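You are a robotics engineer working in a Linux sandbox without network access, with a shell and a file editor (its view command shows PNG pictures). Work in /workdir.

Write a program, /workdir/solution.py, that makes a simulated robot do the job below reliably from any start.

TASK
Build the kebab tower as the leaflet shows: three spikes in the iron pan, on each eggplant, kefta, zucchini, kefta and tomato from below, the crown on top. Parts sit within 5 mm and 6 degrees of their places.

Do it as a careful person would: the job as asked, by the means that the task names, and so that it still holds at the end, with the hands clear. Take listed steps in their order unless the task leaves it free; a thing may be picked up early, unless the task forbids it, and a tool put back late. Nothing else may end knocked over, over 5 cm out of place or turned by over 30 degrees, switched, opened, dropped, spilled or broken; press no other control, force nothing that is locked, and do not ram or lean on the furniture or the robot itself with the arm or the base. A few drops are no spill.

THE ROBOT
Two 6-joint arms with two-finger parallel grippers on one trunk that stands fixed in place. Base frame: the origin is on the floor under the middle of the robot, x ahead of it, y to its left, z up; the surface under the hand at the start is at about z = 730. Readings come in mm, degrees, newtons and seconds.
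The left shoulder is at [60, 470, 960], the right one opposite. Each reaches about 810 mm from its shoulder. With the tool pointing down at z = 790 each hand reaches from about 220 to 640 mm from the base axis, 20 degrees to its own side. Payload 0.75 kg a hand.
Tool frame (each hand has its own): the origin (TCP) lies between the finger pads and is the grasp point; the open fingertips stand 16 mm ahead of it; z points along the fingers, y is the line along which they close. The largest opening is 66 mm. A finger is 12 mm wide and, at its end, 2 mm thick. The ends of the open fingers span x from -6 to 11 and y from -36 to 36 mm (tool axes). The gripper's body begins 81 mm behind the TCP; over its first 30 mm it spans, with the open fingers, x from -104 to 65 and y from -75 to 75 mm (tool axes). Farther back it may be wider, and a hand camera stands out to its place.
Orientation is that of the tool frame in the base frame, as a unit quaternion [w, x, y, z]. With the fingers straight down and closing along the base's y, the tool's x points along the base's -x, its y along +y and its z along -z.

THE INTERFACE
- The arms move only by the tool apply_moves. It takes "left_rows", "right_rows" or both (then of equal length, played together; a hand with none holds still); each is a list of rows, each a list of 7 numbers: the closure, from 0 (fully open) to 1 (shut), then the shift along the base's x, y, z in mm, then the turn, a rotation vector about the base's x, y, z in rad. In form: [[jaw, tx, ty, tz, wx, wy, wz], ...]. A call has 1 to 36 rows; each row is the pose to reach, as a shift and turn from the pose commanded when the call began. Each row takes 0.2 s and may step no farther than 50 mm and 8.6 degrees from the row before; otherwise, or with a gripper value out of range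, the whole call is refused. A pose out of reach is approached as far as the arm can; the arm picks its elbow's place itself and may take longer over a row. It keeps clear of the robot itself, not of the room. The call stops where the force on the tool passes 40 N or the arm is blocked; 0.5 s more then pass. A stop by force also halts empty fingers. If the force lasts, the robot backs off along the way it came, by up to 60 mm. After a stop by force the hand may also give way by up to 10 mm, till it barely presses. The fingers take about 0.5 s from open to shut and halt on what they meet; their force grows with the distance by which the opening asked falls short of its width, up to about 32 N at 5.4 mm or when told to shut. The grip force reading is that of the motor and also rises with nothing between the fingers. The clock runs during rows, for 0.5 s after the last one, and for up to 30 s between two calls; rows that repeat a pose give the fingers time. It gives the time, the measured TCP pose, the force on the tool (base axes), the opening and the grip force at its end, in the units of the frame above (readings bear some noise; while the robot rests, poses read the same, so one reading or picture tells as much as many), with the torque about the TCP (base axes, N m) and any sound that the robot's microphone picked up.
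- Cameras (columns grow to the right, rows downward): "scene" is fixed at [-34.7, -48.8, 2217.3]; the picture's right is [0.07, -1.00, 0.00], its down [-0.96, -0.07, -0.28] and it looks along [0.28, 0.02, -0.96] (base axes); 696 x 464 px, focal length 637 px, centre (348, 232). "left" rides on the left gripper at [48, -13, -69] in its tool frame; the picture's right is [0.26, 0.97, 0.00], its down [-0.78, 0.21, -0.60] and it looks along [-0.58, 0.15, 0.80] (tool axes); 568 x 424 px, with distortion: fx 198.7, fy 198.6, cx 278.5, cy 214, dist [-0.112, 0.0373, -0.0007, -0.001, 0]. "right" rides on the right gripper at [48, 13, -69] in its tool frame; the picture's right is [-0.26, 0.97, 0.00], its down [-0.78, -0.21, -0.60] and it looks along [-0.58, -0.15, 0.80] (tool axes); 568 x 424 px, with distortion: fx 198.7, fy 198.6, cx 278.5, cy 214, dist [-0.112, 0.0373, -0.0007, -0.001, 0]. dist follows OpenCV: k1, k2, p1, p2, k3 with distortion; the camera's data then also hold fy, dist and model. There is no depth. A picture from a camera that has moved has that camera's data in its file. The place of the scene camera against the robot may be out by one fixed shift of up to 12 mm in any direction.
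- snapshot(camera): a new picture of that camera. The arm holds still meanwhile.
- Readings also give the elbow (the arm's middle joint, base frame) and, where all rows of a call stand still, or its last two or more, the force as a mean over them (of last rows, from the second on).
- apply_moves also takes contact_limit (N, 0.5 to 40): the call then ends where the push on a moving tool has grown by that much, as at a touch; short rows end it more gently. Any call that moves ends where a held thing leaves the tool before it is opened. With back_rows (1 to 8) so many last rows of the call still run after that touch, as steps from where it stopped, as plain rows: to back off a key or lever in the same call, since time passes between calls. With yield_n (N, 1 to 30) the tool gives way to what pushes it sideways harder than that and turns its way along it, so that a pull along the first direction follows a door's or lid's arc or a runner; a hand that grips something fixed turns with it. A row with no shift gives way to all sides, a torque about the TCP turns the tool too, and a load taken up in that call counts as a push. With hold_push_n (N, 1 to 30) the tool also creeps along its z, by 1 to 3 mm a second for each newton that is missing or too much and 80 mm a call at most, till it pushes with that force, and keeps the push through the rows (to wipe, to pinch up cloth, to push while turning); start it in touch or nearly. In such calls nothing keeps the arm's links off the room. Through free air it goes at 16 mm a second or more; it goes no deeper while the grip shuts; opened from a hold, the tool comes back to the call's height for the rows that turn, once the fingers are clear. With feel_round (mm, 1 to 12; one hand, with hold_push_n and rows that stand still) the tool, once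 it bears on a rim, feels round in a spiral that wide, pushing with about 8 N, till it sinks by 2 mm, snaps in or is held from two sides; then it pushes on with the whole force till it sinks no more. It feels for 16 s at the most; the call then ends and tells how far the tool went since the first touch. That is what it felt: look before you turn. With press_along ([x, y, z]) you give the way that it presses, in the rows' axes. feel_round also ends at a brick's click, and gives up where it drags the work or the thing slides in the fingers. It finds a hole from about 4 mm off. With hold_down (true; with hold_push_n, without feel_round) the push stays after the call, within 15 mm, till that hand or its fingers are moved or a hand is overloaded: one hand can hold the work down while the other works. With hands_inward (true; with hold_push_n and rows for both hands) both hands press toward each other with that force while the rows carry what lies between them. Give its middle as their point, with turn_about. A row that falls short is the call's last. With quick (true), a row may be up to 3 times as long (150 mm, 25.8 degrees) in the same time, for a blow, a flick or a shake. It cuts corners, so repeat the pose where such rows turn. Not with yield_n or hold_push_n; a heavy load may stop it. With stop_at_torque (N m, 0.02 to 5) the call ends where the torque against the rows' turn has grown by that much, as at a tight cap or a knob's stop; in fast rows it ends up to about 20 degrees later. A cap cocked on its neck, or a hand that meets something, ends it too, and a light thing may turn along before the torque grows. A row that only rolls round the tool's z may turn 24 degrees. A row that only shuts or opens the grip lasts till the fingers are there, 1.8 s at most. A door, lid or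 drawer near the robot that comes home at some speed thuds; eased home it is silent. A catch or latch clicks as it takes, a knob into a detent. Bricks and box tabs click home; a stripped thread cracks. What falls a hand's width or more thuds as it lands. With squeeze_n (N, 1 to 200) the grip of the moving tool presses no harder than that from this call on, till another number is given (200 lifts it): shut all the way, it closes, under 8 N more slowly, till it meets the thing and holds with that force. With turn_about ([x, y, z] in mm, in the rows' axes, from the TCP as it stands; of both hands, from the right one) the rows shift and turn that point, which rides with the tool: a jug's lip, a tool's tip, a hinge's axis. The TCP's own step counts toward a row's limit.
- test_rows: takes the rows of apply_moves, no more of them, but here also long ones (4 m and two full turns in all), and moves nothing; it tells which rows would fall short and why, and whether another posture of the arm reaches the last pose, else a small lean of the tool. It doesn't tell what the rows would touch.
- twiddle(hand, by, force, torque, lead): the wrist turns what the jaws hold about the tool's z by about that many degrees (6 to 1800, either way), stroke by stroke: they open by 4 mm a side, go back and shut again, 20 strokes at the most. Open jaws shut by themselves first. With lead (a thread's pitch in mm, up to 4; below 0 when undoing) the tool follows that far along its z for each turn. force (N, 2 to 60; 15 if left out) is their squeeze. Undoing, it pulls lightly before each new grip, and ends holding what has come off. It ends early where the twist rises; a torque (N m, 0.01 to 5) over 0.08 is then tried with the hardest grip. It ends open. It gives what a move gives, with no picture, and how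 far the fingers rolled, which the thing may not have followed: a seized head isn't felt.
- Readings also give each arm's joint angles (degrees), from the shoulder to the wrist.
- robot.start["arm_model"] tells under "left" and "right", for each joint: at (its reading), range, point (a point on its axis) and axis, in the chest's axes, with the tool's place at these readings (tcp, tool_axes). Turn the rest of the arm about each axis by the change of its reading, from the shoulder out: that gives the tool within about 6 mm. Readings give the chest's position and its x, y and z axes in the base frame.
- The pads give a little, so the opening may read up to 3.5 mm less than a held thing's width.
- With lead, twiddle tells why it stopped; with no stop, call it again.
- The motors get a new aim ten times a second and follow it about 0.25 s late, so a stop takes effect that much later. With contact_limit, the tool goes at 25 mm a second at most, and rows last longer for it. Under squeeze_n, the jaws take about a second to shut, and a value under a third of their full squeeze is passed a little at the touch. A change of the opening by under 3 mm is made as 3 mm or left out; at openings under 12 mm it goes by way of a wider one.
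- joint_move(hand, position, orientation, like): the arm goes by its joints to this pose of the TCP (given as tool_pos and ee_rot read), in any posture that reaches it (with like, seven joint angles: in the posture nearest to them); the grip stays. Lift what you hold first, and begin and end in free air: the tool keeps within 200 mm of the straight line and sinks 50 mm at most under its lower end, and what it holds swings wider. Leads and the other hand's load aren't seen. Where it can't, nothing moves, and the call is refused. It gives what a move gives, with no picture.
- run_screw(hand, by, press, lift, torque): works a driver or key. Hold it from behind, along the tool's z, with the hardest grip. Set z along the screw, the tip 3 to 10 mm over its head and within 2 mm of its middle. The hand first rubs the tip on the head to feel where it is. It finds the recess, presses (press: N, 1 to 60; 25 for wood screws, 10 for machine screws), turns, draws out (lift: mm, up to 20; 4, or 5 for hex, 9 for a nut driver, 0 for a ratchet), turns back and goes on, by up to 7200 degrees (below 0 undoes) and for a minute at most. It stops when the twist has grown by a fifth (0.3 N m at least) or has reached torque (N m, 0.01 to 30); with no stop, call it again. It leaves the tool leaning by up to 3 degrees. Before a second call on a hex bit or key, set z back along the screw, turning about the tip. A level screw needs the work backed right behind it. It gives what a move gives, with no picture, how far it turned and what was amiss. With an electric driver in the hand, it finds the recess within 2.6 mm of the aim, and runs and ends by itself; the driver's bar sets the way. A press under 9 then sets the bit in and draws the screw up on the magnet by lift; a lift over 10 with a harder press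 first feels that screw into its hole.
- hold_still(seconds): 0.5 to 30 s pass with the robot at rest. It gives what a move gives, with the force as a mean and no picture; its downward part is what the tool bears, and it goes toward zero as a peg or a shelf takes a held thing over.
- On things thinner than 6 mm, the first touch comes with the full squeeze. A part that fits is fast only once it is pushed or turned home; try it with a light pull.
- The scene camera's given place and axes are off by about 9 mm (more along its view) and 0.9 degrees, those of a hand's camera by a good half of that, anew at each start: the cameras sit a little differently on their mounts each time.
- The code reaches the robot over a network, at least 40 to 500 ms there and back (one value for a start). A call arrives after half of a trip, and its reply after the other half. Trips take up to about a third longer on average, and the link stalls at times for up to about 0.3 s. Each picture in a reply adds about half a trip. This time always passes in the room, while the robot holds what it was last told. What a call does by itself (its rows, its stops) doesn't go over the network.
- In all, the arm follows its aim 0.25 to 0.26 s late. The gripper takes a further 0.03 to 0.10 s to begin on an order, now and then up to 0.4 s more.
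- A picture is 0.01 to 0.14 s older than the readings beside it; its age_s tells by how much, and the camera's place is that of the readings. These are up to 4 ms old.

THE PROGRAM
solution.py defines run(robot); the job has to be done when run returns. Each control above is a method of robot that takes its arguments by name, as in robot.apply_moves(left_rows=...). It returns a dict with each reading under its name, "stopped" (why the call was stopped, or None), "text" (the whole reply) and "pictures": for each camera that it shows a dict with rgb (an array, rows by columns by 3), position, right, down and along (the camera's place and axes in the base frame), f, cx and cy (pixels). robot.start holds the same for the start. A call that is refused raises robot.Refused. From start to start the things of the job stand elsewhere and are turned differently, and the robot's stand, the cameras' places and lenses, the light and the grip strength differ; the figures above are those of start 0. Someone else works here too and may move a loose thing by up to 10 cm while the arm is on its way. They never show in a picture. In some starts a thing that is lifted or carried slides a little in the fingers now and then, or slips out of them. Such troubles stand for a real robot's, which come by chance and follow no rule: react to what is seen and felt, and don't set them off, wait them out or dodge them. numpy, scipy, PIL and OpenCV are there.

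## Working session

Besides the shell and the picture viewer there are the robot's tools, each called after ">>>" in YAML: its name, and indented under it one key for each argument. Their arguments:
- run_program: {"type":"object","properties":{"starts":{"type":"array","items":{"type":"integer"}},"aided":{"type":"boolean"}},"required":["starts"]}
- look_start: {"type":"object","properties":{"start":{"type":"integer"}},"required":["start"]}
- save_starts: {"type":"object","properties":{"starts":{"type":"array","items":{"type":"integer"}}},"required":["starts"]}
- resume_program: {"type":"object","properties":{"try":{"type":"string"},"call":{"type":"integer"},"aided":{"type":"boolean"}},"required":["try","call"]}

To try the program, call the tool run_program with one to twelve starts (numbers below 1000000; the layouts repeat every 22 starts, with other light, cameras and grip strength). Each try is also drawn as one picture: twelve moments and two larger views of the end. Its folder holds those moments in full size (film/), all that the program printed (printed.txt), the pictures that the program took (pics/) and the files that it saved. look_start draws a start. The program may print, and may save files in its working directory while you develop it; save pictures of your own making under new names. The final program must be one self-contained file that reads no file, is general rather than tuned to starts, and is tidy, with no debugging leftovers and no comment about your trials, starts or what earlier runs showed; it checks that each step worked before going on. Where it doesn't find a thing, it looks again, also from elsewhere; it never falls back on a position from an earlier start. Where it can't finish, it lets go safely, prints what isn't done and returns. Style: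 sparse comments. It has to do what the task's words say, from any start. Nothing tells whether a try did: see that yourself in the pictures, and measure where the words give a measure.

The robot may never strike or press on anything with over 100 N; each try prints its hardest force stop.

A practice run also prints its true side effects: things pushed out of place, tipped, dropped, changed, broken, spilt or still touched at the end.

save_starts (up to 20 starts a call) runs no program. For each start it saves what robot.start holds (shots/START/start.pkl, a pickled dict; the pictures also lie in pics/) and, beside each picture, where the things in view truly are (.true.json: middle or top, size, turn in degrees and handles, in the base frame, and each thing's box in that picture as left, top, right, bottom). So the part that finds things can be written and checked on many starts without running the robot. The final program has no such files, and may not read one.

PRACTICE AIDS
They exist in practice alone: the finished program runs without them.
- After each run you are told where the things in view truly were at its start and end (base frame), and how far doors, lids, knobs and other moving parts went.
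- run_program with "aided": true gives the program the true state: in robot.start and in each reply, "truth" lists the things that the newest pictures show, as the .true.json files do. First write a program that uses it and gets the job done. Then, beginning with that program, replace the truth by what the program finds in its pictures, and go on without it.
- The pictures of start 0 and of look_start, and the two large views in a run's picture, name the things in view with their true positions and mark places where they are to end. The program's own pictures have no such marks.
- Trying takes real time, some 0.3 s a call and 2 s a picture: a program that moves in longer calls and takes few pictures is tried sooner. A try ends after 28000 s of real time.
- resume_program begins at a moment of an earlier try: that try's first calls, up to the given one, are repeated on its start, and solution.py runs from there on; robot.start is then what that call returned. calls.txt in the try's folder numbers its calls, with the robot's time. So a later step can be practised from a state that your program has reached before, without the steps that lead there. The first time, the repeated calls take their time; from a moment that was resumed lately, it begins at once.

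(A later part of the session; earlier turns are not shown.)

```bash
cd /workdir && wc -l src/*.py dev/*.py && cat src/a_head.py src/b_shapes.py src/c_view.py
```

```text
    54 src/a_head.py
   133 src/b_shapes.py
   176 src/c_view.py
   200 src/d_find.py
   154 src/e_arm.py
    66 src/f_calib.py
   165 src/g_plan.py
   285 src/h_job.py
     7 dev/build.py
    16 dev/cam.py
    31 dev/col.py
    21 dev/hooks.py
    25 dev/kin.py
    46 dev/lib0.py
    51 dev/mock.py
    19 dev/mont.py
    43 dev/pnp.py
    28 dev/see.py
    56 dev/shapefit.py
     9 dev/state.py
     9 dev/t1.py
     8 dev/t10.py
    20 dev/t11.py
    11 dev/t12.py
     8 dev/t13.py
    21 dev/t14.py
    26 dev/t15.py
     4 dev/t16.py
     6 dev/t17.py
    46 dev/t2.py
    21 dev/t3.py
    37 dev/t4.py
    36 dev/t5.py
    61 dev/t6.py
    14 dev/t7.py
    27 dev/t8.py
     4 dev/t9.py
    45 dev/util.py
    24 dev/x1.py
    30 dev/x2.py
    11 dev/zoom.py
  2054 total
"""Builds the kebab tower with two tilted hands: one works while the other watches from the side."""
import cv2
import numpy as np
from scipy import ndimage
from scipy.optimize import least_squares
from scipy.spatial import ConvexHull
from scipy.spatial.transform import Rotation

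TABLE, BOARD = 730.0, 8.0
UP = np.array([0.0, 0.0, 1.0])
norm, inv = np.linalg.norm, np.linalg.inv
from dev.hooks import note, trace, finish, count, show  # dev


def rot(vector):
    return Rotation.from_rotvec(vector).as_matrix()


def turn_of(matrix):
    return Rotation.from_matrix(matrix).as_rotvec()


def spin(degrees):
    return rot(UP * np.radians(degrees))


def pose(p, R=np.eye(3)):
    T = np.zeros(np.broadcast_shapes(np.shape(p)[:-1], R.shape[:-2]) + (4, 4))
    T[..., :3, :3], T[..., :3, 3], T[..., 3, 3] = R, p, 1
    return T


def unit(v):
    return v / np.maximum(norm(v, axis=-1, keepdims=True), 1e-9)


def bearing(v):
    return np.degrees(np.arctan2(v[1], v[0]))


def wrap(angle, period=360):
    return (angle + period / 2) % period - period / 2


def gap(a, b):
    return norm(a[:2] - b[:2])


def grid(*axes):
    return np.stack(np.meshgrid(*axes, indexing="ij"), -1).reshape(-1, len(axes)).astype(float)


def span(half, step):
    return np.arange(-int(half / step), int(half / step) + 1) * step
# ---------------------------------------------------------------- shapes

class Solid:
    """A convex piece. A flat one (facing given) shows from that side only and hides nothing."""

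    def __init__(self, points, facing=None, hides=True, weight=1.0):
        self.points, self.facing, self.weight = np.asarray(points, float), facing, weight
        self.middle, self.planes = self.points.mean(0), None
        self.reach = norm(self.points - self.middle, axis=1).max()
        if hides and facing is None:
            self.planes = np.unique(ConvexHull(self.points).equations.round(4), axis=0)


def turned(profile, at=(0, 0), **options):
    sides = 6 * int(2 + np.sqrt(max(r for r, _ in profile)))
    a = np.linspace(0, 2 * np.pi, sides, endpoint=False)
    rings = [np.c_[at[0] + r * np.cos(a), at[1] + r * np.sin(a), np.full(sides, z)] for r, z in profile]
    return Solid(np.vstack(rings), **options)


def disc(r, z, at=(0, 0), side=1, weight=1.0):
    return turned([(r, z)], at, facing=UP * side, weight=weight)


def rounded(radius, half, across, down):
    a = np.radians(np.linspace(0, 90, 6))
    upper = list(zip(radius - across + across * np.cos(a), half - down + down * np.sin(a)))
    return upper + [(r, -z) for r, z in upper]


def food_shape(profile, cut=0.0, dimple=0.0):
    half = max(z for _, z in profile)
    holes = [disc(4.05, side * (half - dimple), side=side) for side in (1, -1)]
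    return [turned(profile), *holes, *(disc(cut, side * half, side=side) for side in (1, -1) if cut)]


def crown_shape():
    solids = [turned([(12, 16), (13.7, 32), (11.5, 37)])]
    for corner in CORNERS:
        along = unit(corner)
        solids += [turned([(10.3, 0), (10.3, CUP)], corner, weight=0.3), disc(10.3, CUP, corner)]
        solids += [Solid(np.outer([16, 42], along) + side * np.cross(UP, along) + CUP * UP, hides=False, weight=0.5) for side in (8.4, -8.4)]
    return solids


FOOD = {"eggplant": (23, 11), "zucchini": (19.7, 10), "kefta": (21.8, 12), "tomato": (18.7, 15)}
LAYERS = ["eggplant", "kefta", "zucchini", "kefta", "tomato"]
SOCKET, SPIKE, STUB, COLLAR, CUP, KNOB = 30.0, 172.0, 22.0, 29.0, 15.0, 32.0
CORNERS = np.array([spin(a) @ [50, 0, 0] for a in (0, 120, 240)])

SHAPES = {
    "eggplant": food_shape([(22.5, -11), (22.5, 11)], cut=22.4),
    "zucchini": food_shape([(19.45, -9.9), (19.45, 9.9)], cut=19.3),
    "kefta": food_shape(rounded(21.7, 12, 7.9, 7.1), dimple=0.7),
    "tomato": food_shape(rounded(18.5, 15, 11.8, 9.4), dimple=1.3),
    "spike": [turned([(2.65, COLLAR), (2.65, 158), (1.1, SPIKE)]), turned([(11, STUB), (11, COLLAR)], weight=0.3),
              disc(11, COLLAR), turned([(2.65, 0), (2.65, STUB)])],
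    "pan": [turned([(88.6, 0), (95.4, 21.3)], hides=False), *(disc(11.6, SOCKET, c) for c in CORNERS),
            *(disc(3.05, SOCKET - 1.3, c, weight=3) for c in CORNERS)],
    "crown": crown_shape(),
}
# Radius, bottom and top of the cylinders that a hand has to keep clear of.
BULK = {kind: [(radius, -half, half)] for kind, (radius, half) in FOOD.items()}
BULK.update(spike=[(3, 0, SPIKE), (11, STUB, COLLAR)], pan=[(96, 0, 22), (62, 0, SOCKET)], crown=[(61, 0, CUP), (14, 0, 37)],
            rack=[(32, 0, 26)], column=[(100, -400, 40)])


def mirrored(opening, *pieces, **options):
    return [Solid((np.array(piece, float) + [0, opening / 2, 0]) * [1, side, 1], **options) for piece in pieces for side in (1, -1)]


def finger_edges(opening):
    heel, toe, notch = (10, -0.3, 16), (0.7, -0.4, 16), (3.35, 1.8, -1.05)
    return mirrored(opening, (heel, toe), (heel, toe), (toe, (-16.6, 4.3, -30.3)), ((10, 1.5, 16), (16.85, 17.75, -19.9)),
                    (notch, (-9.55, 5.4, -35.2)), (notch, (9.6, 4.1, -30)), hides=False)


def finger_bulk(opening):
    blade = [(x, y, z) for z, xs, ys in ((16, (0.7, 10), (-0.3, 1.5)), (-40, (-20.5, 20.5), (5.5, 27))) for x in xs for y in ys]
    return mirrored(opening, blade, grid([-26, 24], [6, 27], [-40, -56]), grid([-21, 20], [7, 27], [-56, -78]), weight=0)


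class Body:
    def __init__(self, kind, p, R=None, solids=None, margin=0.0):
        self.kind, self.margin = kind, margin
        self.p, self.R = np.array(p, float), np.eye(3) if R is None else R
        self.solids = SHAPES.get(kind, []) if solids is None else solids

    def copy(self):
        return Body(self.kind, self.p, self.R, self.solids, self.margin)

    def at(self, local):
        return np.asarray(local, float) @ self.R.T + self.p

    def nudge(self, step):
        self.p, self.R = self.p + step[:3], rot(step[3:]) @ self.R

    @property
    def pose(self):
        return pose(self.p, self.R)

    @pose.setter
    def pose(self, T):
        self.p, self.R = T[:3, 3].copy(), T[:3, :3].copy()

    @property
    def axis(self):
        return self.R[:, 2]

    @property
    def lean(self):
        return np.degrees(np.arccos(min(1.0, abs(self.R[2, 2]))))

    def distance(self, X):
        Y = (X - self.p) @ self.R
        r, least = np.hypot(Y[..., 0], Y[..., 1]), np.inf
        for radius, bottom, top in BULK[self.kind]:
            out, over = r - radius, np.maximum(bottom - Y[..., 2], Y[..., 2] - top)
            least = np.minimum(least, np.where((out > 0) & (over > 0), np.hypot(out, over), np.maximum(out, over)))
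        return least

    def hides(self, eye, points, margin):
        start, rays = (eye - self.p) @ self.R, (points - eye) @ self.R
        hidden = np.zeros(len(points), bool)
        for solid in self.solids:
            if solid.planes is not None:
                near = norm(np.cross(unit(rays), solid.middle - start), axis=1) < solid.reach + margin
                slope = rays[near] @ solid.planes[:, :3].T
                room = margin - solid.planes[:, 3] - solid.planes[:, :3] @ start
                t = room / np.where(np.abs(slope) < 1e-9, 1e-9, slope)
                enter = np.where(slope < 0, t, 0).max(1)
                hidden[near] |= (enter < np.where(slope >= 0, t, 1).min(1)) & (enter < 1)
        return hidden
# ---------------------------------------------------------------- pictures and model fitting

def sample(image, uv):
    flat = uv.reshape(-1, 2).astype(np.float32)
    padded = np.zeros((-(-len(flat) // 1024) * 1024, 2), np.float32)
    padded[:len(flat)] = flat
    values = cv2.remap(image, padded.reshape(-1, 1024, 2), None, cv2.INTER_LINEAR, borderMode=cv2.BORDER_REPLICATE)
    return values.reshape(len(padded), -1)[:len(flat)].reshape(uv.shape[:-1] + image.shape[2:])


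class View:
    """A picture with its camera's pose and the things known to stand in the way."""

    def __init__(self, picture):
        self.C = np.array(picture["position"], float)
        self.R = Rotation.from_matrix(np.c_[picture["right"], picture["down"], picture["along"]]).as_matrix()
        self.f = np.array([picture["f"], picture.get("fy", picture["f"])])
        self.c = np.array([picture["cx"], picture["cy"]]) - 0.5
        self.dist = np.array(picture.get("dist", np.zeros(5)), float)
        self.rgb = np.asarray(picture["rgb"])
        self.size = np.array(self.rgb.shape[1::-1])
        self.screens = []
        level = np.log(cv2.GaussianBlur(self.rgb.astype(np.float32), (0, 0), 0.7) + 6)
        r, g, b = cv2.split(level)
        self.tint = cv2.merge([r - g, g - b, (r + g + b) / 3])
        tone = cv2.GaussianBlur((self.rgb.astype(np.float32) + 30) ** 2, (0, 0), 0.8)
        around = cv2.GaussianBlur(tone, (0, 0), 5) * 2
        mix = np.array([[1 / 3, 1 / 3, 1 / 3], [2, -2, 0], [0, 1.5, -1.5]], np.float32)
        self.slopes = [cv2.transform(cv2.Sobel(tone, -1, *d, scale=1 / 8) / around, mix) for d in ((1, 0), (0, 1))]

    @property
    def pose(self):
        return pose(self.C, self.R)

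    @pose.setter
    def pose(self, T):
        self.C, self.R = T[:3, 3].copy(), T[:3, :3].copy()

    def nudge(self, step, pivot):
        turn = rot(step[3:])
        self.C, self.R = pivot + turn @ (self.C - pivot) + step[:3], turn @ self.R

    def lens(self, Y):
        z = np.maximum(Y[..., 2], 1e-3)
        x, y = Y[..., 0] / z, Y[..., 1] / z
        k1, k2, p1, p2, k3 = self.dist
        r = np.minimum(x * x + y * y, 25)
        g = 1 + r * (k1 + r * (k2 + r * k3))
        uv = [x * g + 2 * p1 * x * y + p2 * (r + 2 * x * x), y * g + p1 * (r + 2 * y * y) + 2 * p2 * x * y]
        return np.stack(uv, -1) * self.f + self.c

    def project(self, X):
        return self.lens((X - self.C) @ self.R)

    def sees(self, X, border=4):
        uv = self.project(X)
        return ((X - self.C) @ self.R[:, 2] > 5) & (uv > border).all(-1) & (uv < self.size - 1 - border).all(-1)

    def clear(self, X, others=()):
        free = self.sees(X)
        for body in [*self.screens, *others]:
            free[free] = ~body.hides(self.C, X[free], body.margin)
        return free

    def slope(self, uv, normals):
        return sample(self.slopes[0], uv) * normals[..., :1] + sample(self.slopes[1], uv) * normals[..., 1:]

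    def edginess(self, uv, normals):
        """0..1: how surely an edge with this normal runs through these pixels."""
        gx, gy = sample(self.slopes[0], uv), sample(self.slopes[1], uv)
        across = ((gx * normals[..., :1] + gy * normals[..., 1:]) ** 2).sum(-1)
        along = ((gx * normals[..., 1:] - gy * normals[..., :1]) ** 2).sum(-1)
        strength = np.sqrt(np.maximum(across - 2 * along, 0))
        return strength / (strength + 0.04)


def outline(view, body, others=(), step=2.5):
    """Visible contour points of a body, their outward normals in the picture and their weights."""
    parts = [np.zeros((0, 7))]
    for solid in body.solids:
        X = body.at(solid.points)
        if solid.weight == 0 or solid.facing is not None and (body.R @ solid.facing) @ unit(view.C - X[0]) < 0.12:
            continue
        Y = (X - view.C) @ view.R
        X, Y = X[Y[:, 2] > 5], Y[Y[:, 2] > 5]
        if len(X) < 2:
            continue
        hull = cv2.convexHull((Y[:, :2] / Y[:, 2:]).astype(np.float32), returnPoints=False)[:, 0]
        loop = X[np.r_[hull, hull[0]]]
        arc = np.r_[0, np.cumsum(norm(np.diff(unit(loop - view.C), axis=0), axis=1))] * view.f[0]
        marks = np.linspace(0, arc[-1], max(8, int(arc[-1] / step)), endpoint=False)
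        here, ahead, behind = (np.stack([np.interp((marks + d) % arc[-1], arc, c) for c in loop.T], 1) for d in (0, 1, -1))
        tangent = unit(view.project(ahead) - view.project(behind))
        parts.append(np.c_[here, tangent[:, 1], -tangent[:, 0], np.full(len(here), solid.weight), np.zeros(len(here))])
    table = np.vstack(parts)
    table = table[view.clear(table[:, :3], [o for o in others if o is not body])]
    table = table[~body.hides(view.C, table[:, :3], -0.7)]
    return table[:, :3], table[:, 3:5], table[:, 5]


def seek(views, body, steps, others=(), penalty=0.0):
    """Moves the body by that one of the steps (shift and turn) which puts its contour best on edges."""
    score, total = np.zeros(len(steps)), 1e-6
    turns = rot(steps[:, 3:])
    for view in views:
        X, normals, weights = outline(view, body, others, step=4)
        keep = slice(None, None, 1 + len(X) // 250)
        X, normals, weights = X[keep], normals[keep], weights[keep]
        if len(X):
            moved = (X - body.p) @ turns.transpose(0, 2, 1) + body.p + steps[:, None, :3]
            score += view.edginess(view.project(moved), normals) @ weights
            total += weights.sum()
    best = np.argmax(score / total - penalty)
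    body.nudge(steps[best])
    return score[best] / total


def edge_offsets(view, X, normals, reach):
    """For each contour point: how far along its normal the nearest good edge lies, and how good it is."""
    offsets = span(reach + 0.5, 0.5)
    line = view.project(X)[:, None] + normals[:, None] * offsets[:, None]
    strength = norm(view.slope(line, normals[:, None]), axis=-1)
    left, middle, right = strength[:, :-2], strength[:, 1:-1], strength[:, 2:]
    peaks = np.where((middle >= left) & (middle > right), np.sqrt(middle), 0) * np.exp(-0.7 * (offsets[1:-1] / reach) ** 2)
    best, rows = peaks.argmax(1), np.arange(len(X))
    a, b, c = left[rows, best], middle[rows, best], right[rows, best]
    fine = np.clip(0.5 * (a - c) / np.minimum(a - 2 * b + c, -1e-9), -0.5, 0.5)
    quality = view.edginess(line[rows, best + 1], normals) * (peaks[rows, best] > 0)
    return offsets[best + 1] + 0.5 * fine, quality


def doubt(shift, rise, lean, yaw):
    return np.array([shift, shift, rise, *np.radians([lean, lean, yaw])]) + 1e-6


def refine(views, free, others=(), loose=(), reaches=(5, 4, 3, 2, 2)):
    """Fits bodies to the edges in the views. free and loose pair bodies and views with the doubt in their poses."""
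    movers = [m for m, _ in (*free, *loose)]
    bodies = [b for b, _ in free]
    others = bodies + [other for other in others if other not in bodies]
    stiffness = np.concatenate([d for _, d in (*free, *loose)]) ** -2.0
    moved = np.zeros(len(stiffness))
    pivot = bodies[0].p.copy()
    for reach in reaches:
        rows, misses, trust = [np.zeros((0, len(moved)))], [np.zeros(0)], [np.zeros(0)]
        for view in views:
            for body in bodies:
                X, normals, weights = outline(view, body, others)
                if len(X) < 5:
                    continue
                uv = view.project(X)
                g = np.stack([((view.project(X + 0.1 * e) - uv) * normals).sum(1) * 10 for e in np.eye(3)], 1)
                J = np.zeros((len(X), len(moved)))
                for mover, about, sign in ((body, body.p, 1), (view, pivot, -1)):
                    if mover in movers:
                        k = 6 * movers.index(mover)
                        J[:, k:k + 6] = sign * np.c_[g, np.cross(X - about, g)]
                miss, quality = edge_offsets(view, X, normals, reach)
                rows.append(J), misses.append(miss), trust.append(weights * quality)
        J, miss, trust = np.vstack(rows), np.concatenate(misses), np.concatenate(trust)
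        step = np.zeros(len(moved))
        for width in (reach, reach / 2, reach / 3, reach / 3):
            w = trust / (1 + ((miss - J @ step) / width) ** 2) ** 2
            step = np.linalg.solve(J.T @ (J * w[:, None]) + np.diag(stiffness), J.T @ (w * miss) - stiffness * moved)
        moved += step
        for mover, part in zip(movers, step.reshape(-1, 6)):
            mover.nudge(part) if isinstance(mover, Body) else mover.nudge(part, pivot)


def support(view, body, others=(), least=12):
    """The share of a body's visible contour that lies on edges."""
    X, normals, weights = outline(view, body, others)
    if len(X) < least:
        return 0.0
    miss, quality = edge_offsets(view, X, normals, 2)
    return np.average(np.minimum(quality / 0.35, 1) * (np.abs(miss) < 1.3), weights=weights)
```

```bash
cd /workdir && cat src/d_find.py src/e_arm.py
```

```text
# ---------------------------------------------------------------- finding things on the table

AREA = (np.arange(215, 800, 2.0), np.arange(-660, 520, 2.0))
MAP = grid(*AREA).reshape(len(AREA[0]), len(AREA[1]), 2)


class Plan:
    """A view laid flat on a level plane, in colours relative to the table's wood."""

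    def __init__(self, view, height):
        self.X = np.dstack([MAP, np.full(MAP.shape[:2], TABLE + height)])
        coarse = self.X[::2, ::2].reshape(-1, 3)
        seen = view.clear(coarse) & (unit(view.C - coarse)[:, 2] > 0.35)
        self.seen = np.kron(seen.reshape(self.X[::2, ::2].shape[:2]), np.ones((2, 2)))[:MAP.shape[0], :MAP.shape[1]]
        self.seen = self.seen.astype(np.float32)
        self.red, self.yellow, self.light = cv2.split(sample(view.tint, view.project(self.X)) - wood(view))

    def like(self, red, yellow, red_spread, yellow_spread):
        return np.exp(-((self.red - red) / red_spread) ** 2 - ((self.yellow - yellow) / yellow_spread) ** 2)

    def grey(self):
        return self.like(-0.18, -0.28, 0.16, 0.17)

    def mean(self, values, inner, outer):
        reach = span(outer, 2)
        r = np.hypot(*np.meshgrid(reach, reach))
        kernel = ((r >= inner) & (r <= outer)).astype(np.float32)
        share = cv2.filter2D(self.seen, -1, kernel / kernel.sum())
        return cv2.filter2D((values * self.seen).astype(np.float32), -1, kernel / kernel.sum()) / (share + 0.1) * 1.1

    def peaks(self, score, least, apart):
        top = (score == ndimage.maximum_filter(score, int(apart) | 1)) & (score > least) & (self.seen > 0)
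        return self.X[top][np.argsort(-score[top])]


def wood(view):
    X = grid(np.arange(250, 800, 8), np.arange(-600, 600, 8), [TABLE])
    tints = sample(view.tint, view.project(X[view.sees(X)]))
    woody = (tints[:, 0] > 0.08) & (tints[:, 0] < 0.36) & (tints[:, 1] > 0.22) & (tints[:, 1] < 0.55) & (tints[:, 2] > 3.5)
    return np.median(tints[woody], 0) if woody.sum() > 60 else np.array([0.21, 0.33, 4.6], np.float32)


def colours(view, body, others=()):
    """The tints of the visible face of a convex body, relative to wood."""
    X = body.at(body.solids[0].points)
    X = np.vstack([body.p + (X - body.p) * k for k in (0.35, 0.6, 0.85)])
    X = X[view.clear(X, others)]
    return sample(view.tint, view.project(X)) - wood(view) if len(X) else np.zeros((0, 3))


def food_kind(view, body, others=()):
    tints = colours(view, body, others)
    if len(tints) < 20:
        return None
    red, yellow = np.median(tints[:, :2], 0)
    green = np.mean(tints[:, 1] - tints[:, 0]) / 2
    if red > 0.17 and green > -0.36:
        return "kefta" if green < -0.1 and red < 0.55 and yellow > -0.3 else "eggplant" if yellow < -0.3 else None
    if red > 0.17:
        return "tomato" if yellow > -0.3 else "eggplant"
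    return "zucchini" if green > 0.075 else "eggplant"


def food_marks(view):
    plan = Plan(view, 14)
    skin = plan.light < -0.3
    marks = {
        "eggplant": np.maximum(plan.like(-0.14, -0.07, 0.07, 0.12), skin * plan.like(0.1, -0.55, 0.22, 0.2)),
        "zucchini": np.maximum(plan.like(-0.23, 0.0, 0.08, 0.14), (plan.red < -0.28) * (plan.yellow > -0.15)),
        "kefta": plan.like(0.33, -0.1, 0.17, 0.14),
        "tomato": np.clip((plan.red - 0.4) / 0.2, 0, 1) * (plan.yellow > -0.3),
    }
    found = []
    for kind, mark in marks.items():
        radius = FOOD[kind][0]
        score = plan.mean(mark, 0, 0.85 * radius) - plan.mean(mark, 1.5 * radius, 2 * radius)
        found += [(kind, X) for X in plan.peaks(score, 0.25, 21)[:12]]
    return found


def fit_food(view, kind, X, others=()):
    body = Body(kind, X)
    seek([view], body, slides(9, 1.5), others)
    refine([view], [(body, doubt(10, 3, 8, 0))], others)
    return support(view, body, others), body


def find_food(view, near=None):
    fits = [fit_food(view, kind, X) for kind, X in food_marks(view) if near is None or gap(X, near) < 130]
    found = []
    for score, body in sorted(fits, key=lambda f: -f[0]):
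        if score > 0.55 and food_kind(view, body) == body.kind and all(gap(body.p, f.p) > 30 for f in found):
            body.score = score
            found.append(body)
    return found


def slides(half, step):
    return grid(span(half, step), span(half, step), [0], [0], [0], [0])


def agreement(views, body, others=()):
    """The mean support in the better half of the views that show the body."""
    scores = sorted(filter(None, (support(view, body, others) for view in views)))
    return np.mean(scores[len(scores) // 2:]) if scores else 0.0


def nearest(views, point, count=4):
    return sorted((v for v in views if v.clear(point[None])[0]), key=lambda v: norm(v.C - point))[:count]


def blobs(views, height, mark, inner, outer, least):
    """Places where the views agree on a round patch with a different surround."""
    total, count = 0, 0.3
    for view in views:
        plan = Plan(view, height)
        close = plan.seen * np.minimum(1, (300 / norm(plan.X - view.C, axis=-1)) ** 4)
        total, count = total + close * (plan.mean(mark(plan), 0, inner) - plan.mean(mark(plan), *outer)), count + close
    plan.seen = count - 0.3
    return plan.peaks(total / count, least, inner * 1.5)


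def find_pan(views):
    fits = []
    for X in blobs(views, 20, lambda plan: plan.grey() * (plan.light < -0.15), 85, (104, 124), 0.2)[:3]:
        pan, seeing = Body("pan", X - 20 * UP, solids=SHAPES["pan"][:1]), nearest(views, X)
        seek(seeing, pan, slides(21, 1.5))
        refine(seeing, [(pan, doubt(10, 2, 2, 0))])
        fits.append((agreement(seeing, pan), pan))
    score, pan = max(fits, key=lambda fit: fit[0], default=(0, None))
    return pan if score > 0.6 else None


def turn_pan(views, pan):
    """Turns the pan so that its sockets lie on the dark holes in the views."""
    yaws, score = np.arange(0, 120, 0.5), 0
    holes = about(2, np.radians(yaws))[:, None] @ (CORNERS + (SOCKET - 1.5) * UP)[..., None]
    rim = np.array([spin(a) @ [7, 0, 1.5] for a in range(0, 360, 30)])
    for view in views:
        here = Body("pan", pan.p, solids=SHAPES["pan"][:1])
        refine([view], [(here, doubt(4, 2, 0.5, 0))])
        X = here.p + holes[..., 0]
        dip = np.percentile(sample(view.tint, view.project(X[..., None, :] + rim))[..., 2], 25, axis=-1)
        dip -= sample(view.tint, view.project(X))[..., 2]
        score = score + (np.clip(dip, -0.1, 0.5) * view.clear(X.reshape(-1, 3)).reshape(dip.shape)).sum(1)
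    return Body("pan", [*pan.p[:2], TABLE], spin(yaws[np.argmax(ndimage.gaussian_filter1d(score, 2, mode="wrap"))]))


def find_spikes(views, others=()):
    """Spikes that stand in the rack."""
    found = []
    for X in blobs(views, COLLAR + 4, Plan.grey, 10, (15, 22), 0.12)[:12]:
        spike = Body("spike", X - COLLAR * UP, solids=SHAPES["spike"][:3])
        seeing = nearest(views, X, 3)
        seek(seeing, spike, slides(7, 0.7), others)
        refine(seeing, [(spike, doubt(5, 1, 1, 0))], others, [(v, doubt(1, 1, 0.3, 0.3)) for v in seeing[1:]], (3, 2, 2))
        rod = Body("spike", spike.p, spike.R, SHAPES["spike"][:1])
        spike.score = agreement(seeing, rod, others)
        if spike.score > 0.5 and all(gap(spike.p, other.p) > 30 for other in found):
            found.append(spike)
    return sorted(found, key=lambda spike: -spike.score)[:3]


def find_crown(views):
    fits = []
    for X in blobs(views, KNOB - 4, lambda plan: plan.grey() * (plan.light < -0.4), 12, (22, 34), 0.12)[:6]:
        seeing = nearest(views, X, 3)
        for yaw in range(0, 120, 10):
            crown = Body("crown", [*X[:2], TABLE], spin(yaw))
            fits.append((seek(seeing, crown, slides(12, 2)), crown, seeing))
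    fits = sorted(fits, key=lambda fit: -fit[0])[:3]
    for _, crown, seeing in fits:
        refine(seeing, [(crown, doubt(5, 1.5, 1, 8))])
        crown.score = agreement(seeing, crown)
    return max((crown for _, crown, _ in fits if crown.score > 0.5), key=lambda crown: crown.score, default=None)


def find_fixtures(views, pan):
    """Maps of the ground's height and of the distance to the leaflet and the wall."""
    plans = [Plan(view, BOARD) for view in views]
    weights = [plan.seen * np.minimum(1, (300 / norm(plan.X - view.C, axis=-1)) ** 4) for plan, view in zip(plans, views)]

    def patch(mark, where, least):
        share = sum(w * mark(plan) for w, plan in zip(weights, plans)) / (sum(weights) + 0.02)
        patches, count = ndimage.label(ndimage.binary_opening((share > least) & where, iterations=3))
        largest = (patches == np.bincount(patches.ravel(), minlength=2)[1:].argmax() + 1).astype(np.uint8)
        return cv2.findNonZero(largest) if count else np.zeros((1, 1, 2), np.int32)

    tall, raised = (MAP[..., 1] < -650).astype(np.uint8), np.zeros(MAP.shape[:2], np.uint8)
    behind = (MAP[..., 0] > pan.p[0] + 100) & (np.abs(MAP[..., 1] - pan.p[1]) < 330)
    cv2.fillConvexPoly(tall, cv2.convexHull(patch(lambda p: p.yellow < -0.17, behind, 0.8)), 1)
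    for mark in (lambda p: (p.red < -0.08) & (np.abs(p.yellow + 0.35) < 0.15) & (p.light > -0.1), lambda p: (p.red < -0.3) & (p.yellow < -0.52)):
        corners = cv2.boxPoints(cv2.minAreaRect(patch(mark, (MAP[..., 0] < 660) & (tall == 0), 0.5)))
        cv2.fillConvexPoly(raised, corners.round().astype(int), 1)
    return TABLE + BOARD * raised, 2 * ndimage.distance_transform_edt(tall == 0)


def on_map(values, X):
    cell = np.clip(((X[..., :2] - MAP[0, 0]) / 2).round().astype(int), 0, np.array(MAP.shape[:2]) - 1)
    return values[cell[..., 0], cell[..., 1]]
# ---------------------------------------------------------------- arms

SHOULDERS = {"left": np.array([60.0, 470, 960]), "right": np.array([60.0, -470, 960])}
UPPER_ARM, FOREARM, HAND = np.array([59.55, 0, 300]), 300.0, 199.7
LOWEST, HIGHEST = np.radians([[-120, -70, 24, -160, 11, -165], [120, 67, 160, 160, 115, 165]])
FRICTION = np.radians([0.13, 0.88, 0.38, 0.2, 0.15, 0.15])
WIDEST = 66.0


class Trouble(Exception):
    pass


def about(axis, angle):
    i, j = (axis + 1) % 3, (axis + 2) % 3
    R = np.zeros(np.shape(angle) + (3, 3))
    R[..., axis, axis] = 1
    R[..., i, i] = R[..., j, j] = np.cos(angle)
    R[..., j, i], R[..., i, j] = np.sin(angle), -np.sin(angle)
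    return R


def facing(azimuth, tilt):
    """Tool axes for fingers that lean from straight down toward the azimuth, with the camera below them."""
    return about(2, np.radians(azimuth)) @ about(1, np.radians(180 - np.asarray(tilt)))


def links(side, q):
    upper = about(2, q[..., 0]) @ about(1, q[..., 1])
    lower = upper @ about(1, q[..., 2])
    R = lower @ about(2, q[..., 3]) @ about(1, q[..., 4]) @ about(2, q[..., 5])
    elbow = SHOULDERS[side] + upper @ UPPER_ARM
    wrist = elbow + FOREARM * lower[..., 2]
    return pose(wrist + HAND * R[..., 2], R), wrist, elbow


def joints(side, T):
    d = T[..., :3, 3] - HAND * T[..., :3, 2] - SHOULDERS[side]
    upper, kink = norm(UPPER_ARM), np.arctan2(UPPER_ARM[0], UPPER_ARM[2])
    bend = np.arccos(np.clip(((d * d).sum(-1) - upper ** 2 - FOREARM ** 2) / (2 * upper * FOREARM), -1, 1))
    q1, q3 = np.arctan2(d[..., 1], d[..., 0]), bend + kink
    q2 = np.arctan2(norm(d[..., :2], axis=-1), d[..., 2]) - np.arctan2(FOREARM * np.sin(bend), upper + FOREARM * np.cos(bend)) - kink
    W = about(1, -q2 - q3) @ about(2, -q1) @ T[..., :3, :3]
    q4, q6 = np.arctan2(W[..., 1, 2], W[..., 0, 2]), np.arctan2(W[..., 2, 1], -W[..., 2, 0])
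    return np.stack([q1, q2, q3, q4, np.arccos(np.clip(W[..., 2, 2], -1, 1)), q6], -1)


def eased(steps):
    return (1 - np.cos(np.linspace(0, np.pi, steps + 1)[1:])) / 2


class Arm:
    """Poses here are true ones: readings corrected by the errors that the cameras reveal."""

    def __init__(self, robot, side):
        self.robot, self.side = robot, side
        self.offsets, self.tool = np.zeros(6), np.eye(4)
        self.closure, self.load, self.hold = 0.0, None, None
        self.read(robot.start)
        self.mount = inv(self.pose) @ View(robot.start["pictures"][side]).pose
        self.command, self.droop, self.synced = self.q - self.sag(self.q), np.zeros(6), False

    def read(self, reply):
        w, x, y, z = reply[self.side + "_ee_rot"]
        self.q = joints(self.side, pose(reply[self.side + "_tool_pos"], Rotation.from_quat([x, y, z, w]).as_matrix()))
        self.width, self.angles = reply[self.side + "_grip_width"], reply[self.side + "_joint angles"]
        self.reply = reply  # dev
        if self.load:
            self.load.pose = self.pose @ self.hold

    @property
    def pose(self):
        return self.place(self.q)

    def place(self, q):
        return links(self.side, q + self.offsets)[0] @ self.tool

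    def solve(self, T):
        return joints(self.side, T @ inv(self.tool)) - self.offsets

    def look(self):
        view = View(self.robot.snapshot(camera=self.side)["pictures"][self.side])
        view.arm, view.q, view.width = self, self.q, self.width
        view.number = count()  # dev
        return self.set_up(view)

    def set_up(self, view):
        T = self.place(view.q)
        view.pose, view.screens = T @ self.mount, [Body("hand", T[:3, 3], T[:3, :3], finger_bulk(view.width), 1.5)]
        return view

    def sag(self, q):
        return np.radians([0, 1.15, 0.55, 0, 0.12, 0])

    def sync(self):
        """Gives the arm an absolute aim, since rows count from an aim that no reading tells."""
        self.command = self.q - self.sag(self.q)
        T = links(self.side, self.command)[0]
        x, y, z, w = Rotation.from_matrix(T[:3, :3]).as_quat()
        try:
            self.read(self.robot.joint_move(hand=self.side, position=T[:3, 3].tolist(), orientation=[w, x, y, z], like=list(self.angles)))
            self.synced = True
        except self.robot.Refused:
            note("sync refused")  # dev
            pass

    def play(self, path, **options):
        """Runs through joint positions, leading each joint by its friction. Returns why it stopped, if it did."""
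        for part in np.array_split(path, -(-len(path) // 34)):
            ways = np.diff([self.q, *part], axis=0)
            leads = FRICTION * np.sign(ways) * (np.abs(ways) > 2e-5)
            commands = part + leads - self.sag(part) - self.droop
            T, origin = links(self.side, np.vstack([commands, commands[-1]]))[0], links(self.side, self.command)[0]
            rows = np.c_[np.full(len(T), self.closure), T[:, :3, 3] - origin[:3, 3], turn_of(T[:, :3, :3] @ origin[:3, :3].T)]
            reply = self.robot.apply_moves(**{self.side + "_rows": rows.tolist()}, **options)
            self.read(reply)
            trace("play", side=self.side, q=self.q, goal=part[-1], command=commands[-1], way=ways[-3:].sum(0), total=ways.sum(0), droop=self.droop.copy(), text=reply["text"], load=self.load and self.load.kind)  # dev
            if reply["stopped"]:
                note("STOPPED", self.side, reply["stopped"], reply["text"])  # dev
                self.command, self.synced = self.q - self.sag(self.q) - self.droop, False
                return reply["stopped"]
            self.command = commands[-1]
            slid = (np.abs(ways[-1]) > 2e-5) & (np.abs(ways.sum(0)) > FRICTION / 4)
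            self.droop += slid * [0.2, 0.5, 0.5, 0.2, 0.2, 0.2] * np.clip(self.q - part[-1], -0.01, 0.01)

    def sweep(self, start, goal):
        """Joint positions for a smooth move that is straight in the joints."""
        T = self.place(np.linspace(start, goal, 12))
        length = norm(np.diff(T[:, :3, 3], axis=0), axis=1).max() * 11
        turn = norm(turn_of(T[1:, :3, :3] @ T[:-1, :3, :3].transpose(0, 2, 1)), axis=1).max() * 11
        steps = int(max(length / 18, np.degrees(turn) / 3.2, np.degrees(np.abs(goal - start).max()) / 5)) + 2
        return start + np.outer(eased(steps), goal - start)

    def glide(self, goal, pace=10, **options):
        """Moves along a straight line in space."""
        start = self.pose
        shift, turn = goal[:3, 3] - start[:3, 3], turn_of(goal[:3, :3] @ start[:3, :3].T)
        share = eased(int(max(norm(shift) / pace, np.degrees(norm(turn)) / 2.5)) + 2)[:, None]
        return self.play(self.solve(pose(start[:3, 3] + share * shift, rot(share * turn) @ start[:3, :3])), **options)

    def settle(self, goal, within=1.0):
        for _ in range(4):
            miss = inv(self.pose) @ goal
            if norm(miss[:3, 3]) < within and np.degrees(norm(turn_of(miss[:3, :3]))) < within:
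                break
            step = self.solve(goal) - self.q
            step[np.abs(step) < np.radians([0.02, 0.02, 0.03, 0.15, 0.1, 0.3])] = 0
            self.play(self.q + np.outer(eased(2 + int(norm(miss[:3, 3]) / 10)), step))
            note("   settle", self.side, miss[:3, 3], "->", (inv(self.pose) @ goal)[:3, 3])  # dev

    def grip(self, opening, squeeze=200):
        self.closure = float(np.clip(1 - opening / WIDEST, 0, 1))
        rows = [[self.closure, 0, 0, 0, 0, 0, 0]] * (7 if opening == 0 else 3)
        self.read(self.robot.apply_moves(**{self.side + "_rows": rows}, squeeze_n=squeeze))
```

```bash
cd /workdir && cat src/f_calib.py src/g_plan.py
```

```text
# ---------------------------------------------------------------- calibration

USUAL_ERRORS = np.array([0, 0, 0, 0, 0, 0, -0.8, -0.3, -1.9, 0, -0.46, 0])
ERROR_SPREAD = np.array([1.5, 1, 1, 3, 1.2, 2.5, 1, 1, 1, 0.3, 0.3, 0.3])


def fit_mount(arm, views):
    """Places the camera on the hand by the fingers that it sees."""
    for view in views:
        view.pose, view.screens = arm.mount, []
    fingers = Body("fingers", np.zeros(3), solids=finger_edges(views[0].width))
    seek(views[::2], fingers, grid(span(18, 1.5), span(12, 1), span(22, 2), [0], [0], [0]))
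    refine(views, [(fingers, doubt(5, 5, 0.3, 0.3))])
    arm.mount = inv(fingers.pose) @ arm.mount


def calibrate(arms, views):
    """Fits the arms' errors so that all views agree on where things lie. Returns the food that they agree on."""
    def apply(x):
        for arm, errors in zip(arms, USUAL_ERRORS + ERROR_SPREAD * x[:24].reshape(2, 12)):
            arm.offsets, arm.tool = np.radians(errors[:6]), pose(errors[6:9], rot(np.radians(errors[9:])))
        return np.array([view.arm.place(view.q) @ view.arm.mount for view in views])

    def ground(x):
        T = apply(x)[seen_in]
        way = (T[:, :3, :3] @ rays[..., None])[..., 0]
        return T[:, :3, 3] + way * ((level - T[:, 2, 3]) / np.minimum(way[:, 2], -0.1))[:, None]

    def misses(x):
        T, marks = apply(x)[seen_in], x[24:].reshape(-1, 3)
        off = unit(((marks[label] - T[:, :3, 3])[:, None] @ T[:, :3, :3])[:, 0]) - rays
        return np.r_[350 * off[label >= 0].ravel(), x[:24], (marks[:, 2] - level[first]) / np.where(kinds[first] == "pan", 1, 4)]

    x = np.zeros(24)
    for spreads in ((45, 30, 20, 12, 8), (8,)):
        apply(x)
        sightings = []
        for k, view in enumerate(views):
            pan = find_pan([view.arm.set_up(view)])
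            sightings += [(k, food.kind, food.p, FOOD[food.kind][1] + 3) for food in find_food(view)]
            sightings += [(k, "pan", pan.at([0, 0, 20]), 20)] if pan else []
        if len(sightings) < 20:
            raise Trouble("the cameras show too little of the table")
        seen_in, kinds, places, level = map(np.array, zip(*sightings))
        rays, level = np.array([unit((p - views[k].C) @ views[k].R) for k, p in zip(seen_in, places)]), level + TABLE
        far = np.array([max(1, norm(p - views[k].C) / 300) ** 2 for k, p in zip(seen_in, places)])
        i, j = np.nonzero((kinds[:, None] == kinds) & (seen_in[:, None] < seen_in))
        for spread in np.repeat(spreads, 2):
            scale = np.hypot(far[i], far[j])[:, None] * spread
            X = ground(x)
            weight = np.exp(-((X[i] - X[j]) ** 2).sum(1, keepdims=True) / np.minimum(scale, 50) ** 2) / scale
            x = least_squares(lambda x: np.r_[(weight * np.subtract(*ground(x)[[i, j]])).ravel() * 3, x], x[:24], max_nfev=6).x
        X, label, first = ground(x), np.full(len(kinds), -1), []
        for k in np.argsort(far):
            group = (label < 0) & (kinds == kinds[k]) & (norm(X - X[k], axis=1) < np.minimum(10 + 8 * far, 35))
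            if label[k] < 0 and group.sum() > 1:
                label[group] = len(first)
                first.append(k)
        fit = least_squares(misses, np.r_[x, X[first].ravel()], loss="soft_l1", max_nfev=25)
        x = fit.x[:24]
        note("calibration", len(sightings), "sightings", (label >= 0).sum(), "used", len(first), "marks", np.median(np.abs(fit.fun[:-24 - len(first)])))  # dev
    apply(x)
    for view in views:
        view.arm.set_up(view)
    note("errors", USUAL_ERRORS + ERROR_SPREAD * x.reshape(2, 12))  # dev
    return [Body(kinds[k], p) for k, p in zip(first, fit.x[24:].reshape(-1, 3)) if kinds[k] in FOOD]
# ---------------------------------------------------------------- planning

FINGER_BALLS = np.array([(2.5, 1, 14.5, 2), (8.5, 1, 14.5, 2), (1, 3.5, 5, 4), (8, 4, 5, 4), (-2, 7, -8, 6), (9, 7, -8, 6),
                         (-6, 11, -22, 8), (10, 11, -22, 8), (-12, 16, -42, 12), (13, 16, -42, 12), (-10, 17, -64, 13), (10, 17, -64, 13)])
PALM_BALLS = np.vstack([grid([-11, 9], span(60, 20), [-87], [17]), grid([-88, -62], [-10, 10], [-112], [22]),
                        [(36, 0, -84, 15), (-35, 0, -122, 30), (0, 0, -130, 42), (0, 0, -170, 40), (0, 0, -200, 42)]])
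PAD = np.array([3.0, 0, 8])
AZIMUTHS, TILTS = np.arange(0, 360, 6), np.arange(20, 51, 5)
TURNS = facing(AZIMUTHS[:, None], TILTS)
GRIP_HEIGHT = {"spike": 115.0, "crown": 28.0}
GRIP_WIDTH = {"spike": 5.3, "crown": 27.0, **{kind: 2 * radius for kind, (radius, _) in FOOD.items()}}
HOVER = {"spike": 75.0}
NEVER = 1e4


def raised(T, heights):
    return pose(np.multiply.outer(heights, UP)).reshape(np.shape(heights) + (1,) * (T.ndim - 2) + (4, 4)) @ T


def balls(arm, Q, opening, load=None):
    """Centres and radii of balls that cover the hand, its load and the forearm."""
    fingers = FINGER_BALLS + [0, opening / 2, 0, 0]
    local = np.vstack([fingers, fingers * [1, -1, 1, 1], PALM_BALLS, [*arm.mount[:3, 3] - 6 * arm.mount[:3, 2], 14]])
    if load:
        points = np.vstack([solid.points[::7] for solid in load.solids if solid.facing is None])
        local = np.vstack([local, np.c_[points @ arm.hold[:3, :3].T + arm.hold[:3, 3], np.full(len(points), 3)]])
    T, (_, wrist, elbow) = arm.place(Q), links(arm.side, Q + arm.offsets)
    forearm = wrist[..., None, :] + np.linspace(0.2, 1, 5)[:, None] * (elbow - wrist)[..., None, :]
    X = np.concatenate([local[:, :3] @ np.swapaxes(T[..., :3, :3], -1, -2) + T[..., None, :3, 3], forearm], -2)
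    return X, np.r_[local[:, 3], np.full(5, 40)]


def strain(Q):
    room = np.degrees(np.minimum(Q - LOWEST, HIGHEST - Q))
    cost = (np.exp(-np.abs(room) / 8) * [3, 4, 4, 3, 6, 3]).sum(-1) + 1.2 * (Q[..., 3] ** 2 + Q[..., 5] ** 2)
    return np.where(room.min(-1) < 0, NEVER, cost)


def crowding(clearance):
    return np.where(clearance < 2, NEVER, 40 * np.exp(-np.maximum(clearance, 0) / 5))


class Scene:
    """What stands on the table, and where the hands can go."""

    def __init__(self):
        self.ground, self.wall = np.full(MAP.shape[:2], TABLE), np.full(MAP.shape[:2], 1e3)
        self.loose, self.pan, self.stacks = [], None, [[], [], [], []]
        self.fixed = [Body("column", shoulder) for shoulder in SHOULDERS.values()]

    @property
    def bodies(self):
        return [*self.loose, *sum(self.stacks, []), *filter(None, [self.pan])]

    def clearance(self, arm, Q, opening, skip=(), load=None, beside=None):
        X, r = balls(arm, Q, opening, load)
        room = np.minimum(X[..., 2] - on_map(self.ground, X) + 12 * (r < 7), on_map(self.wall, X))
        room = np.minimum(room, np.maximum(490 - X[..., 1], X[..., 2] - TABLE - np.clip(X[..., 1] - 490, 40, 160)))
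        for body in self.bodies + self.fixed:
            if body not in skip and body is not load:
                near = (np.abs(X[..., 0] - body.p[0]) < 190) & (np.abs(X[..., 1] - body.p[1]) < 190)
                room[near] = np.minimum(room[near], body.distance(X[near]))
        if beside:
            for centre, radius in zip(*beside):
                room = np.minimum(room, np.sqrt(((X - centre) ** 2).sum(-1)) - radius - 8)
        return (room - r).min(-1)

    def rate(self, arm, T, opening, skip=(), beside=None, margin=0):
        """The cost of each pose of the hand."""
        Q = arm.solve(T)
        cost = strain(Q)
        able = cost < NEVER
        cost[able] += crowding(self.clearance(arm, Q[able], opening, skip, beside=beside) - margin)
        return cost

    def grasps(self, body, turns=TURNS, grounded=True):
        """Poses of the hand on a body, and how far each lies above the best grip so as to clear the ground."""
        R = body.R @ turns
        p = body.at(UP * GRIP_HEIGHT.get(body.kind, 0)) - R @ PAD
        reach = GRIP_WIDTH[body.kind] / 2
        tips = p[..., None, :] + grid([-1, 11], [-reach - 9, -reach, reach, reach + 9], [16]) @ np.swapaxes(R, -1, -2)
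        rise = np.maximum(on_map(self.ground, tips) + 2.5 - tips[..., 2], 0).max(-1) * grounded
        return pose(p + rise[..., None] * UP, R), rise

    def rate_pick(self, arm, body, skip=()):
        T, rise = self.grasps(body)
        cost = self.rate(arm, raised(T, HOVER.get(body.kind, 50) * np.array([0, 0.5, 1])), GRIP_WIDTH[body.kind] + 14, [body, *skip])
        return cost.max(0) + np.where(rise > 12, NEVER, 0.08 * rise ** 2)

    def rate_fit(self, arm, T, seat):
        """The cost of lowering a part to its seat with these poses of the hand, and the height at which to let go."""
        heights = np.linspace(seat.above, min(seat.slack, 5), 2 + int(seat.above / 13))
        cost = self.rate(arm, raised(T, heights), GRIP_WIDTH[seat.kind] + 10)
        cost = np.maximum.accumulate(cost) + np.where(heights <= seat.slack, 0.15 * heights, NEVER).reshape((-1,) + (1,) * (T.ndim - 2))
        return cost.min(0), heights[cost.argmin(0)]

    def rate_job(self, arm, body, seat):
        """The least cost of taking a body to its seat, and the hand's turn on the body for it."""
        pick = self.rate_pick(arm, body)
        if pick.min() >= NEVER:
            return NEVER, None
        fit = self.rate_fit(arm, self.grasps(seat, grounded=seat.ground)[0], seat)[0]
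        copies = symmetry(body.kind)
        cost = pick + 0.012 * (TILTS - 35) ** 2 + np.tile(fit.reshape(copies, -1, len(TILTS)).min(0), (copies, 1))
        return cost.min(), TURNS[np.unravel_index(cost.argmin(), cost.shape)]

    def route(self, arm, goal, beside):
        """Joint positions to pass on the way to a pose."""
        def lifted(T):
            return [q for q in arm.solve(raised(T, np.array([0, 35, 80, 130, 190, 250]))) if strain(q) < NEVER]

        def leg(a, b):
            if (a.tobytes(), b.tobytes()) not in known:
                length = norm(arm.place(a)[:3, 3] - arm.place(b)[:3, 3]) + 60 * norm(a - b)
                room = self.clearance(arm, np.linspace(a, b, 2 + int(length / 14)), arm.width, load=arm.load, beside=beside)
                known[a.tobytes(), b.tobytes()] = length / 10 + (8 * np.exp(-np.maximum(room, 0) / 7) + NEVER * (room < least)).sum()
            return known[a.tobytes(), b.tobytes()]

        end, known = arm.solve(goal), {}
        least = min(7, self.clearance(arm, np.array([arm.q, end]), arm.width, load=arm.load, beside=beside).min() - 2)
        for middle in ([], [arm.solve(raised(rest_pose(arm), 60))]):
            routes = [[arm.q, a, *middle, b, end] for a in lifted(arm.pose) or [arm.q] for b in lifted(goal) or [end]]
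            costs = [sum(map(leg, route, route[1:])) for route in routes]
            if min(costs) < NEVER:
                return routes[np.argmin(costs)]

    def lookout(self, arm, point, worker, path, skip):
        """A pose from which the arm's camera sees a point from the side of the working hand."""
        beside = [np.concatenate(part) for part in zip(*(balls(worker, q, WIDEST) for q in path))]
        R, distance = TURNS[:, ::2, None], np.array([180, 220, 270, 340])
        ray = R @ (arm.mount[:3, :3] @ unit(np.array([0, -0.18, 1])))
        eye = point - distance[:, None] * ray
        T = pose(eye - R @ arm.mount[:3, 3], R)
        cost = self.rate(arm, T, WIDEST, beside=beside, margin=12) + 0.04 * distance
        own = point - (worker.place(path[0]) @ worker.mount)[:3, 3]
        cost = cost + 30 * (unit(ray[..., :2]) @ unit(own[:2])) ** 2 + 25 * (ray[..., 2] + 0.5) ** 2
        sight = point - np.arange(30, 170, 10)[:, None] * ray[..., None, :]
        for body in self.bodies:
            if body not in skip and body is not worker.load:
                cost = cost + 6 * np.exp(-np.maximum(body.distance(sight).min(-1), 0) / 12)
        if cost.min() >= NEVER:
            raise Trouble("the other hand has no place to watch from")
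        return T[np.unravel_index(cost.argmin(), cost.shape)]


class Seat(Body):
    """Where a part is to end: it is lined up so far above, and may be let go at most slack above."""

    def __init__(self, kind, p, R, above, slack=0.0, ground=False):
        super().__init__(kind, p, R)
        self.above, self.slack, self.ground = above, slack, ground


def symmetry(kind):
    return 3 if kind == "crown" else len(AZIMUTHS)


def outlook(arm, x, y, z, turn, tilt):
    side = np.sign(SHOULDERS[arm.side][1])
    p = np.array([x, side * y, z], float)
    return pose(p, facing(bearing(p - SHOULDERS[arm.side]) + side * turn, tilt))


def rest_pose(arm):
    return outlook(arm, 330, 380, 980, 0, 0)
```

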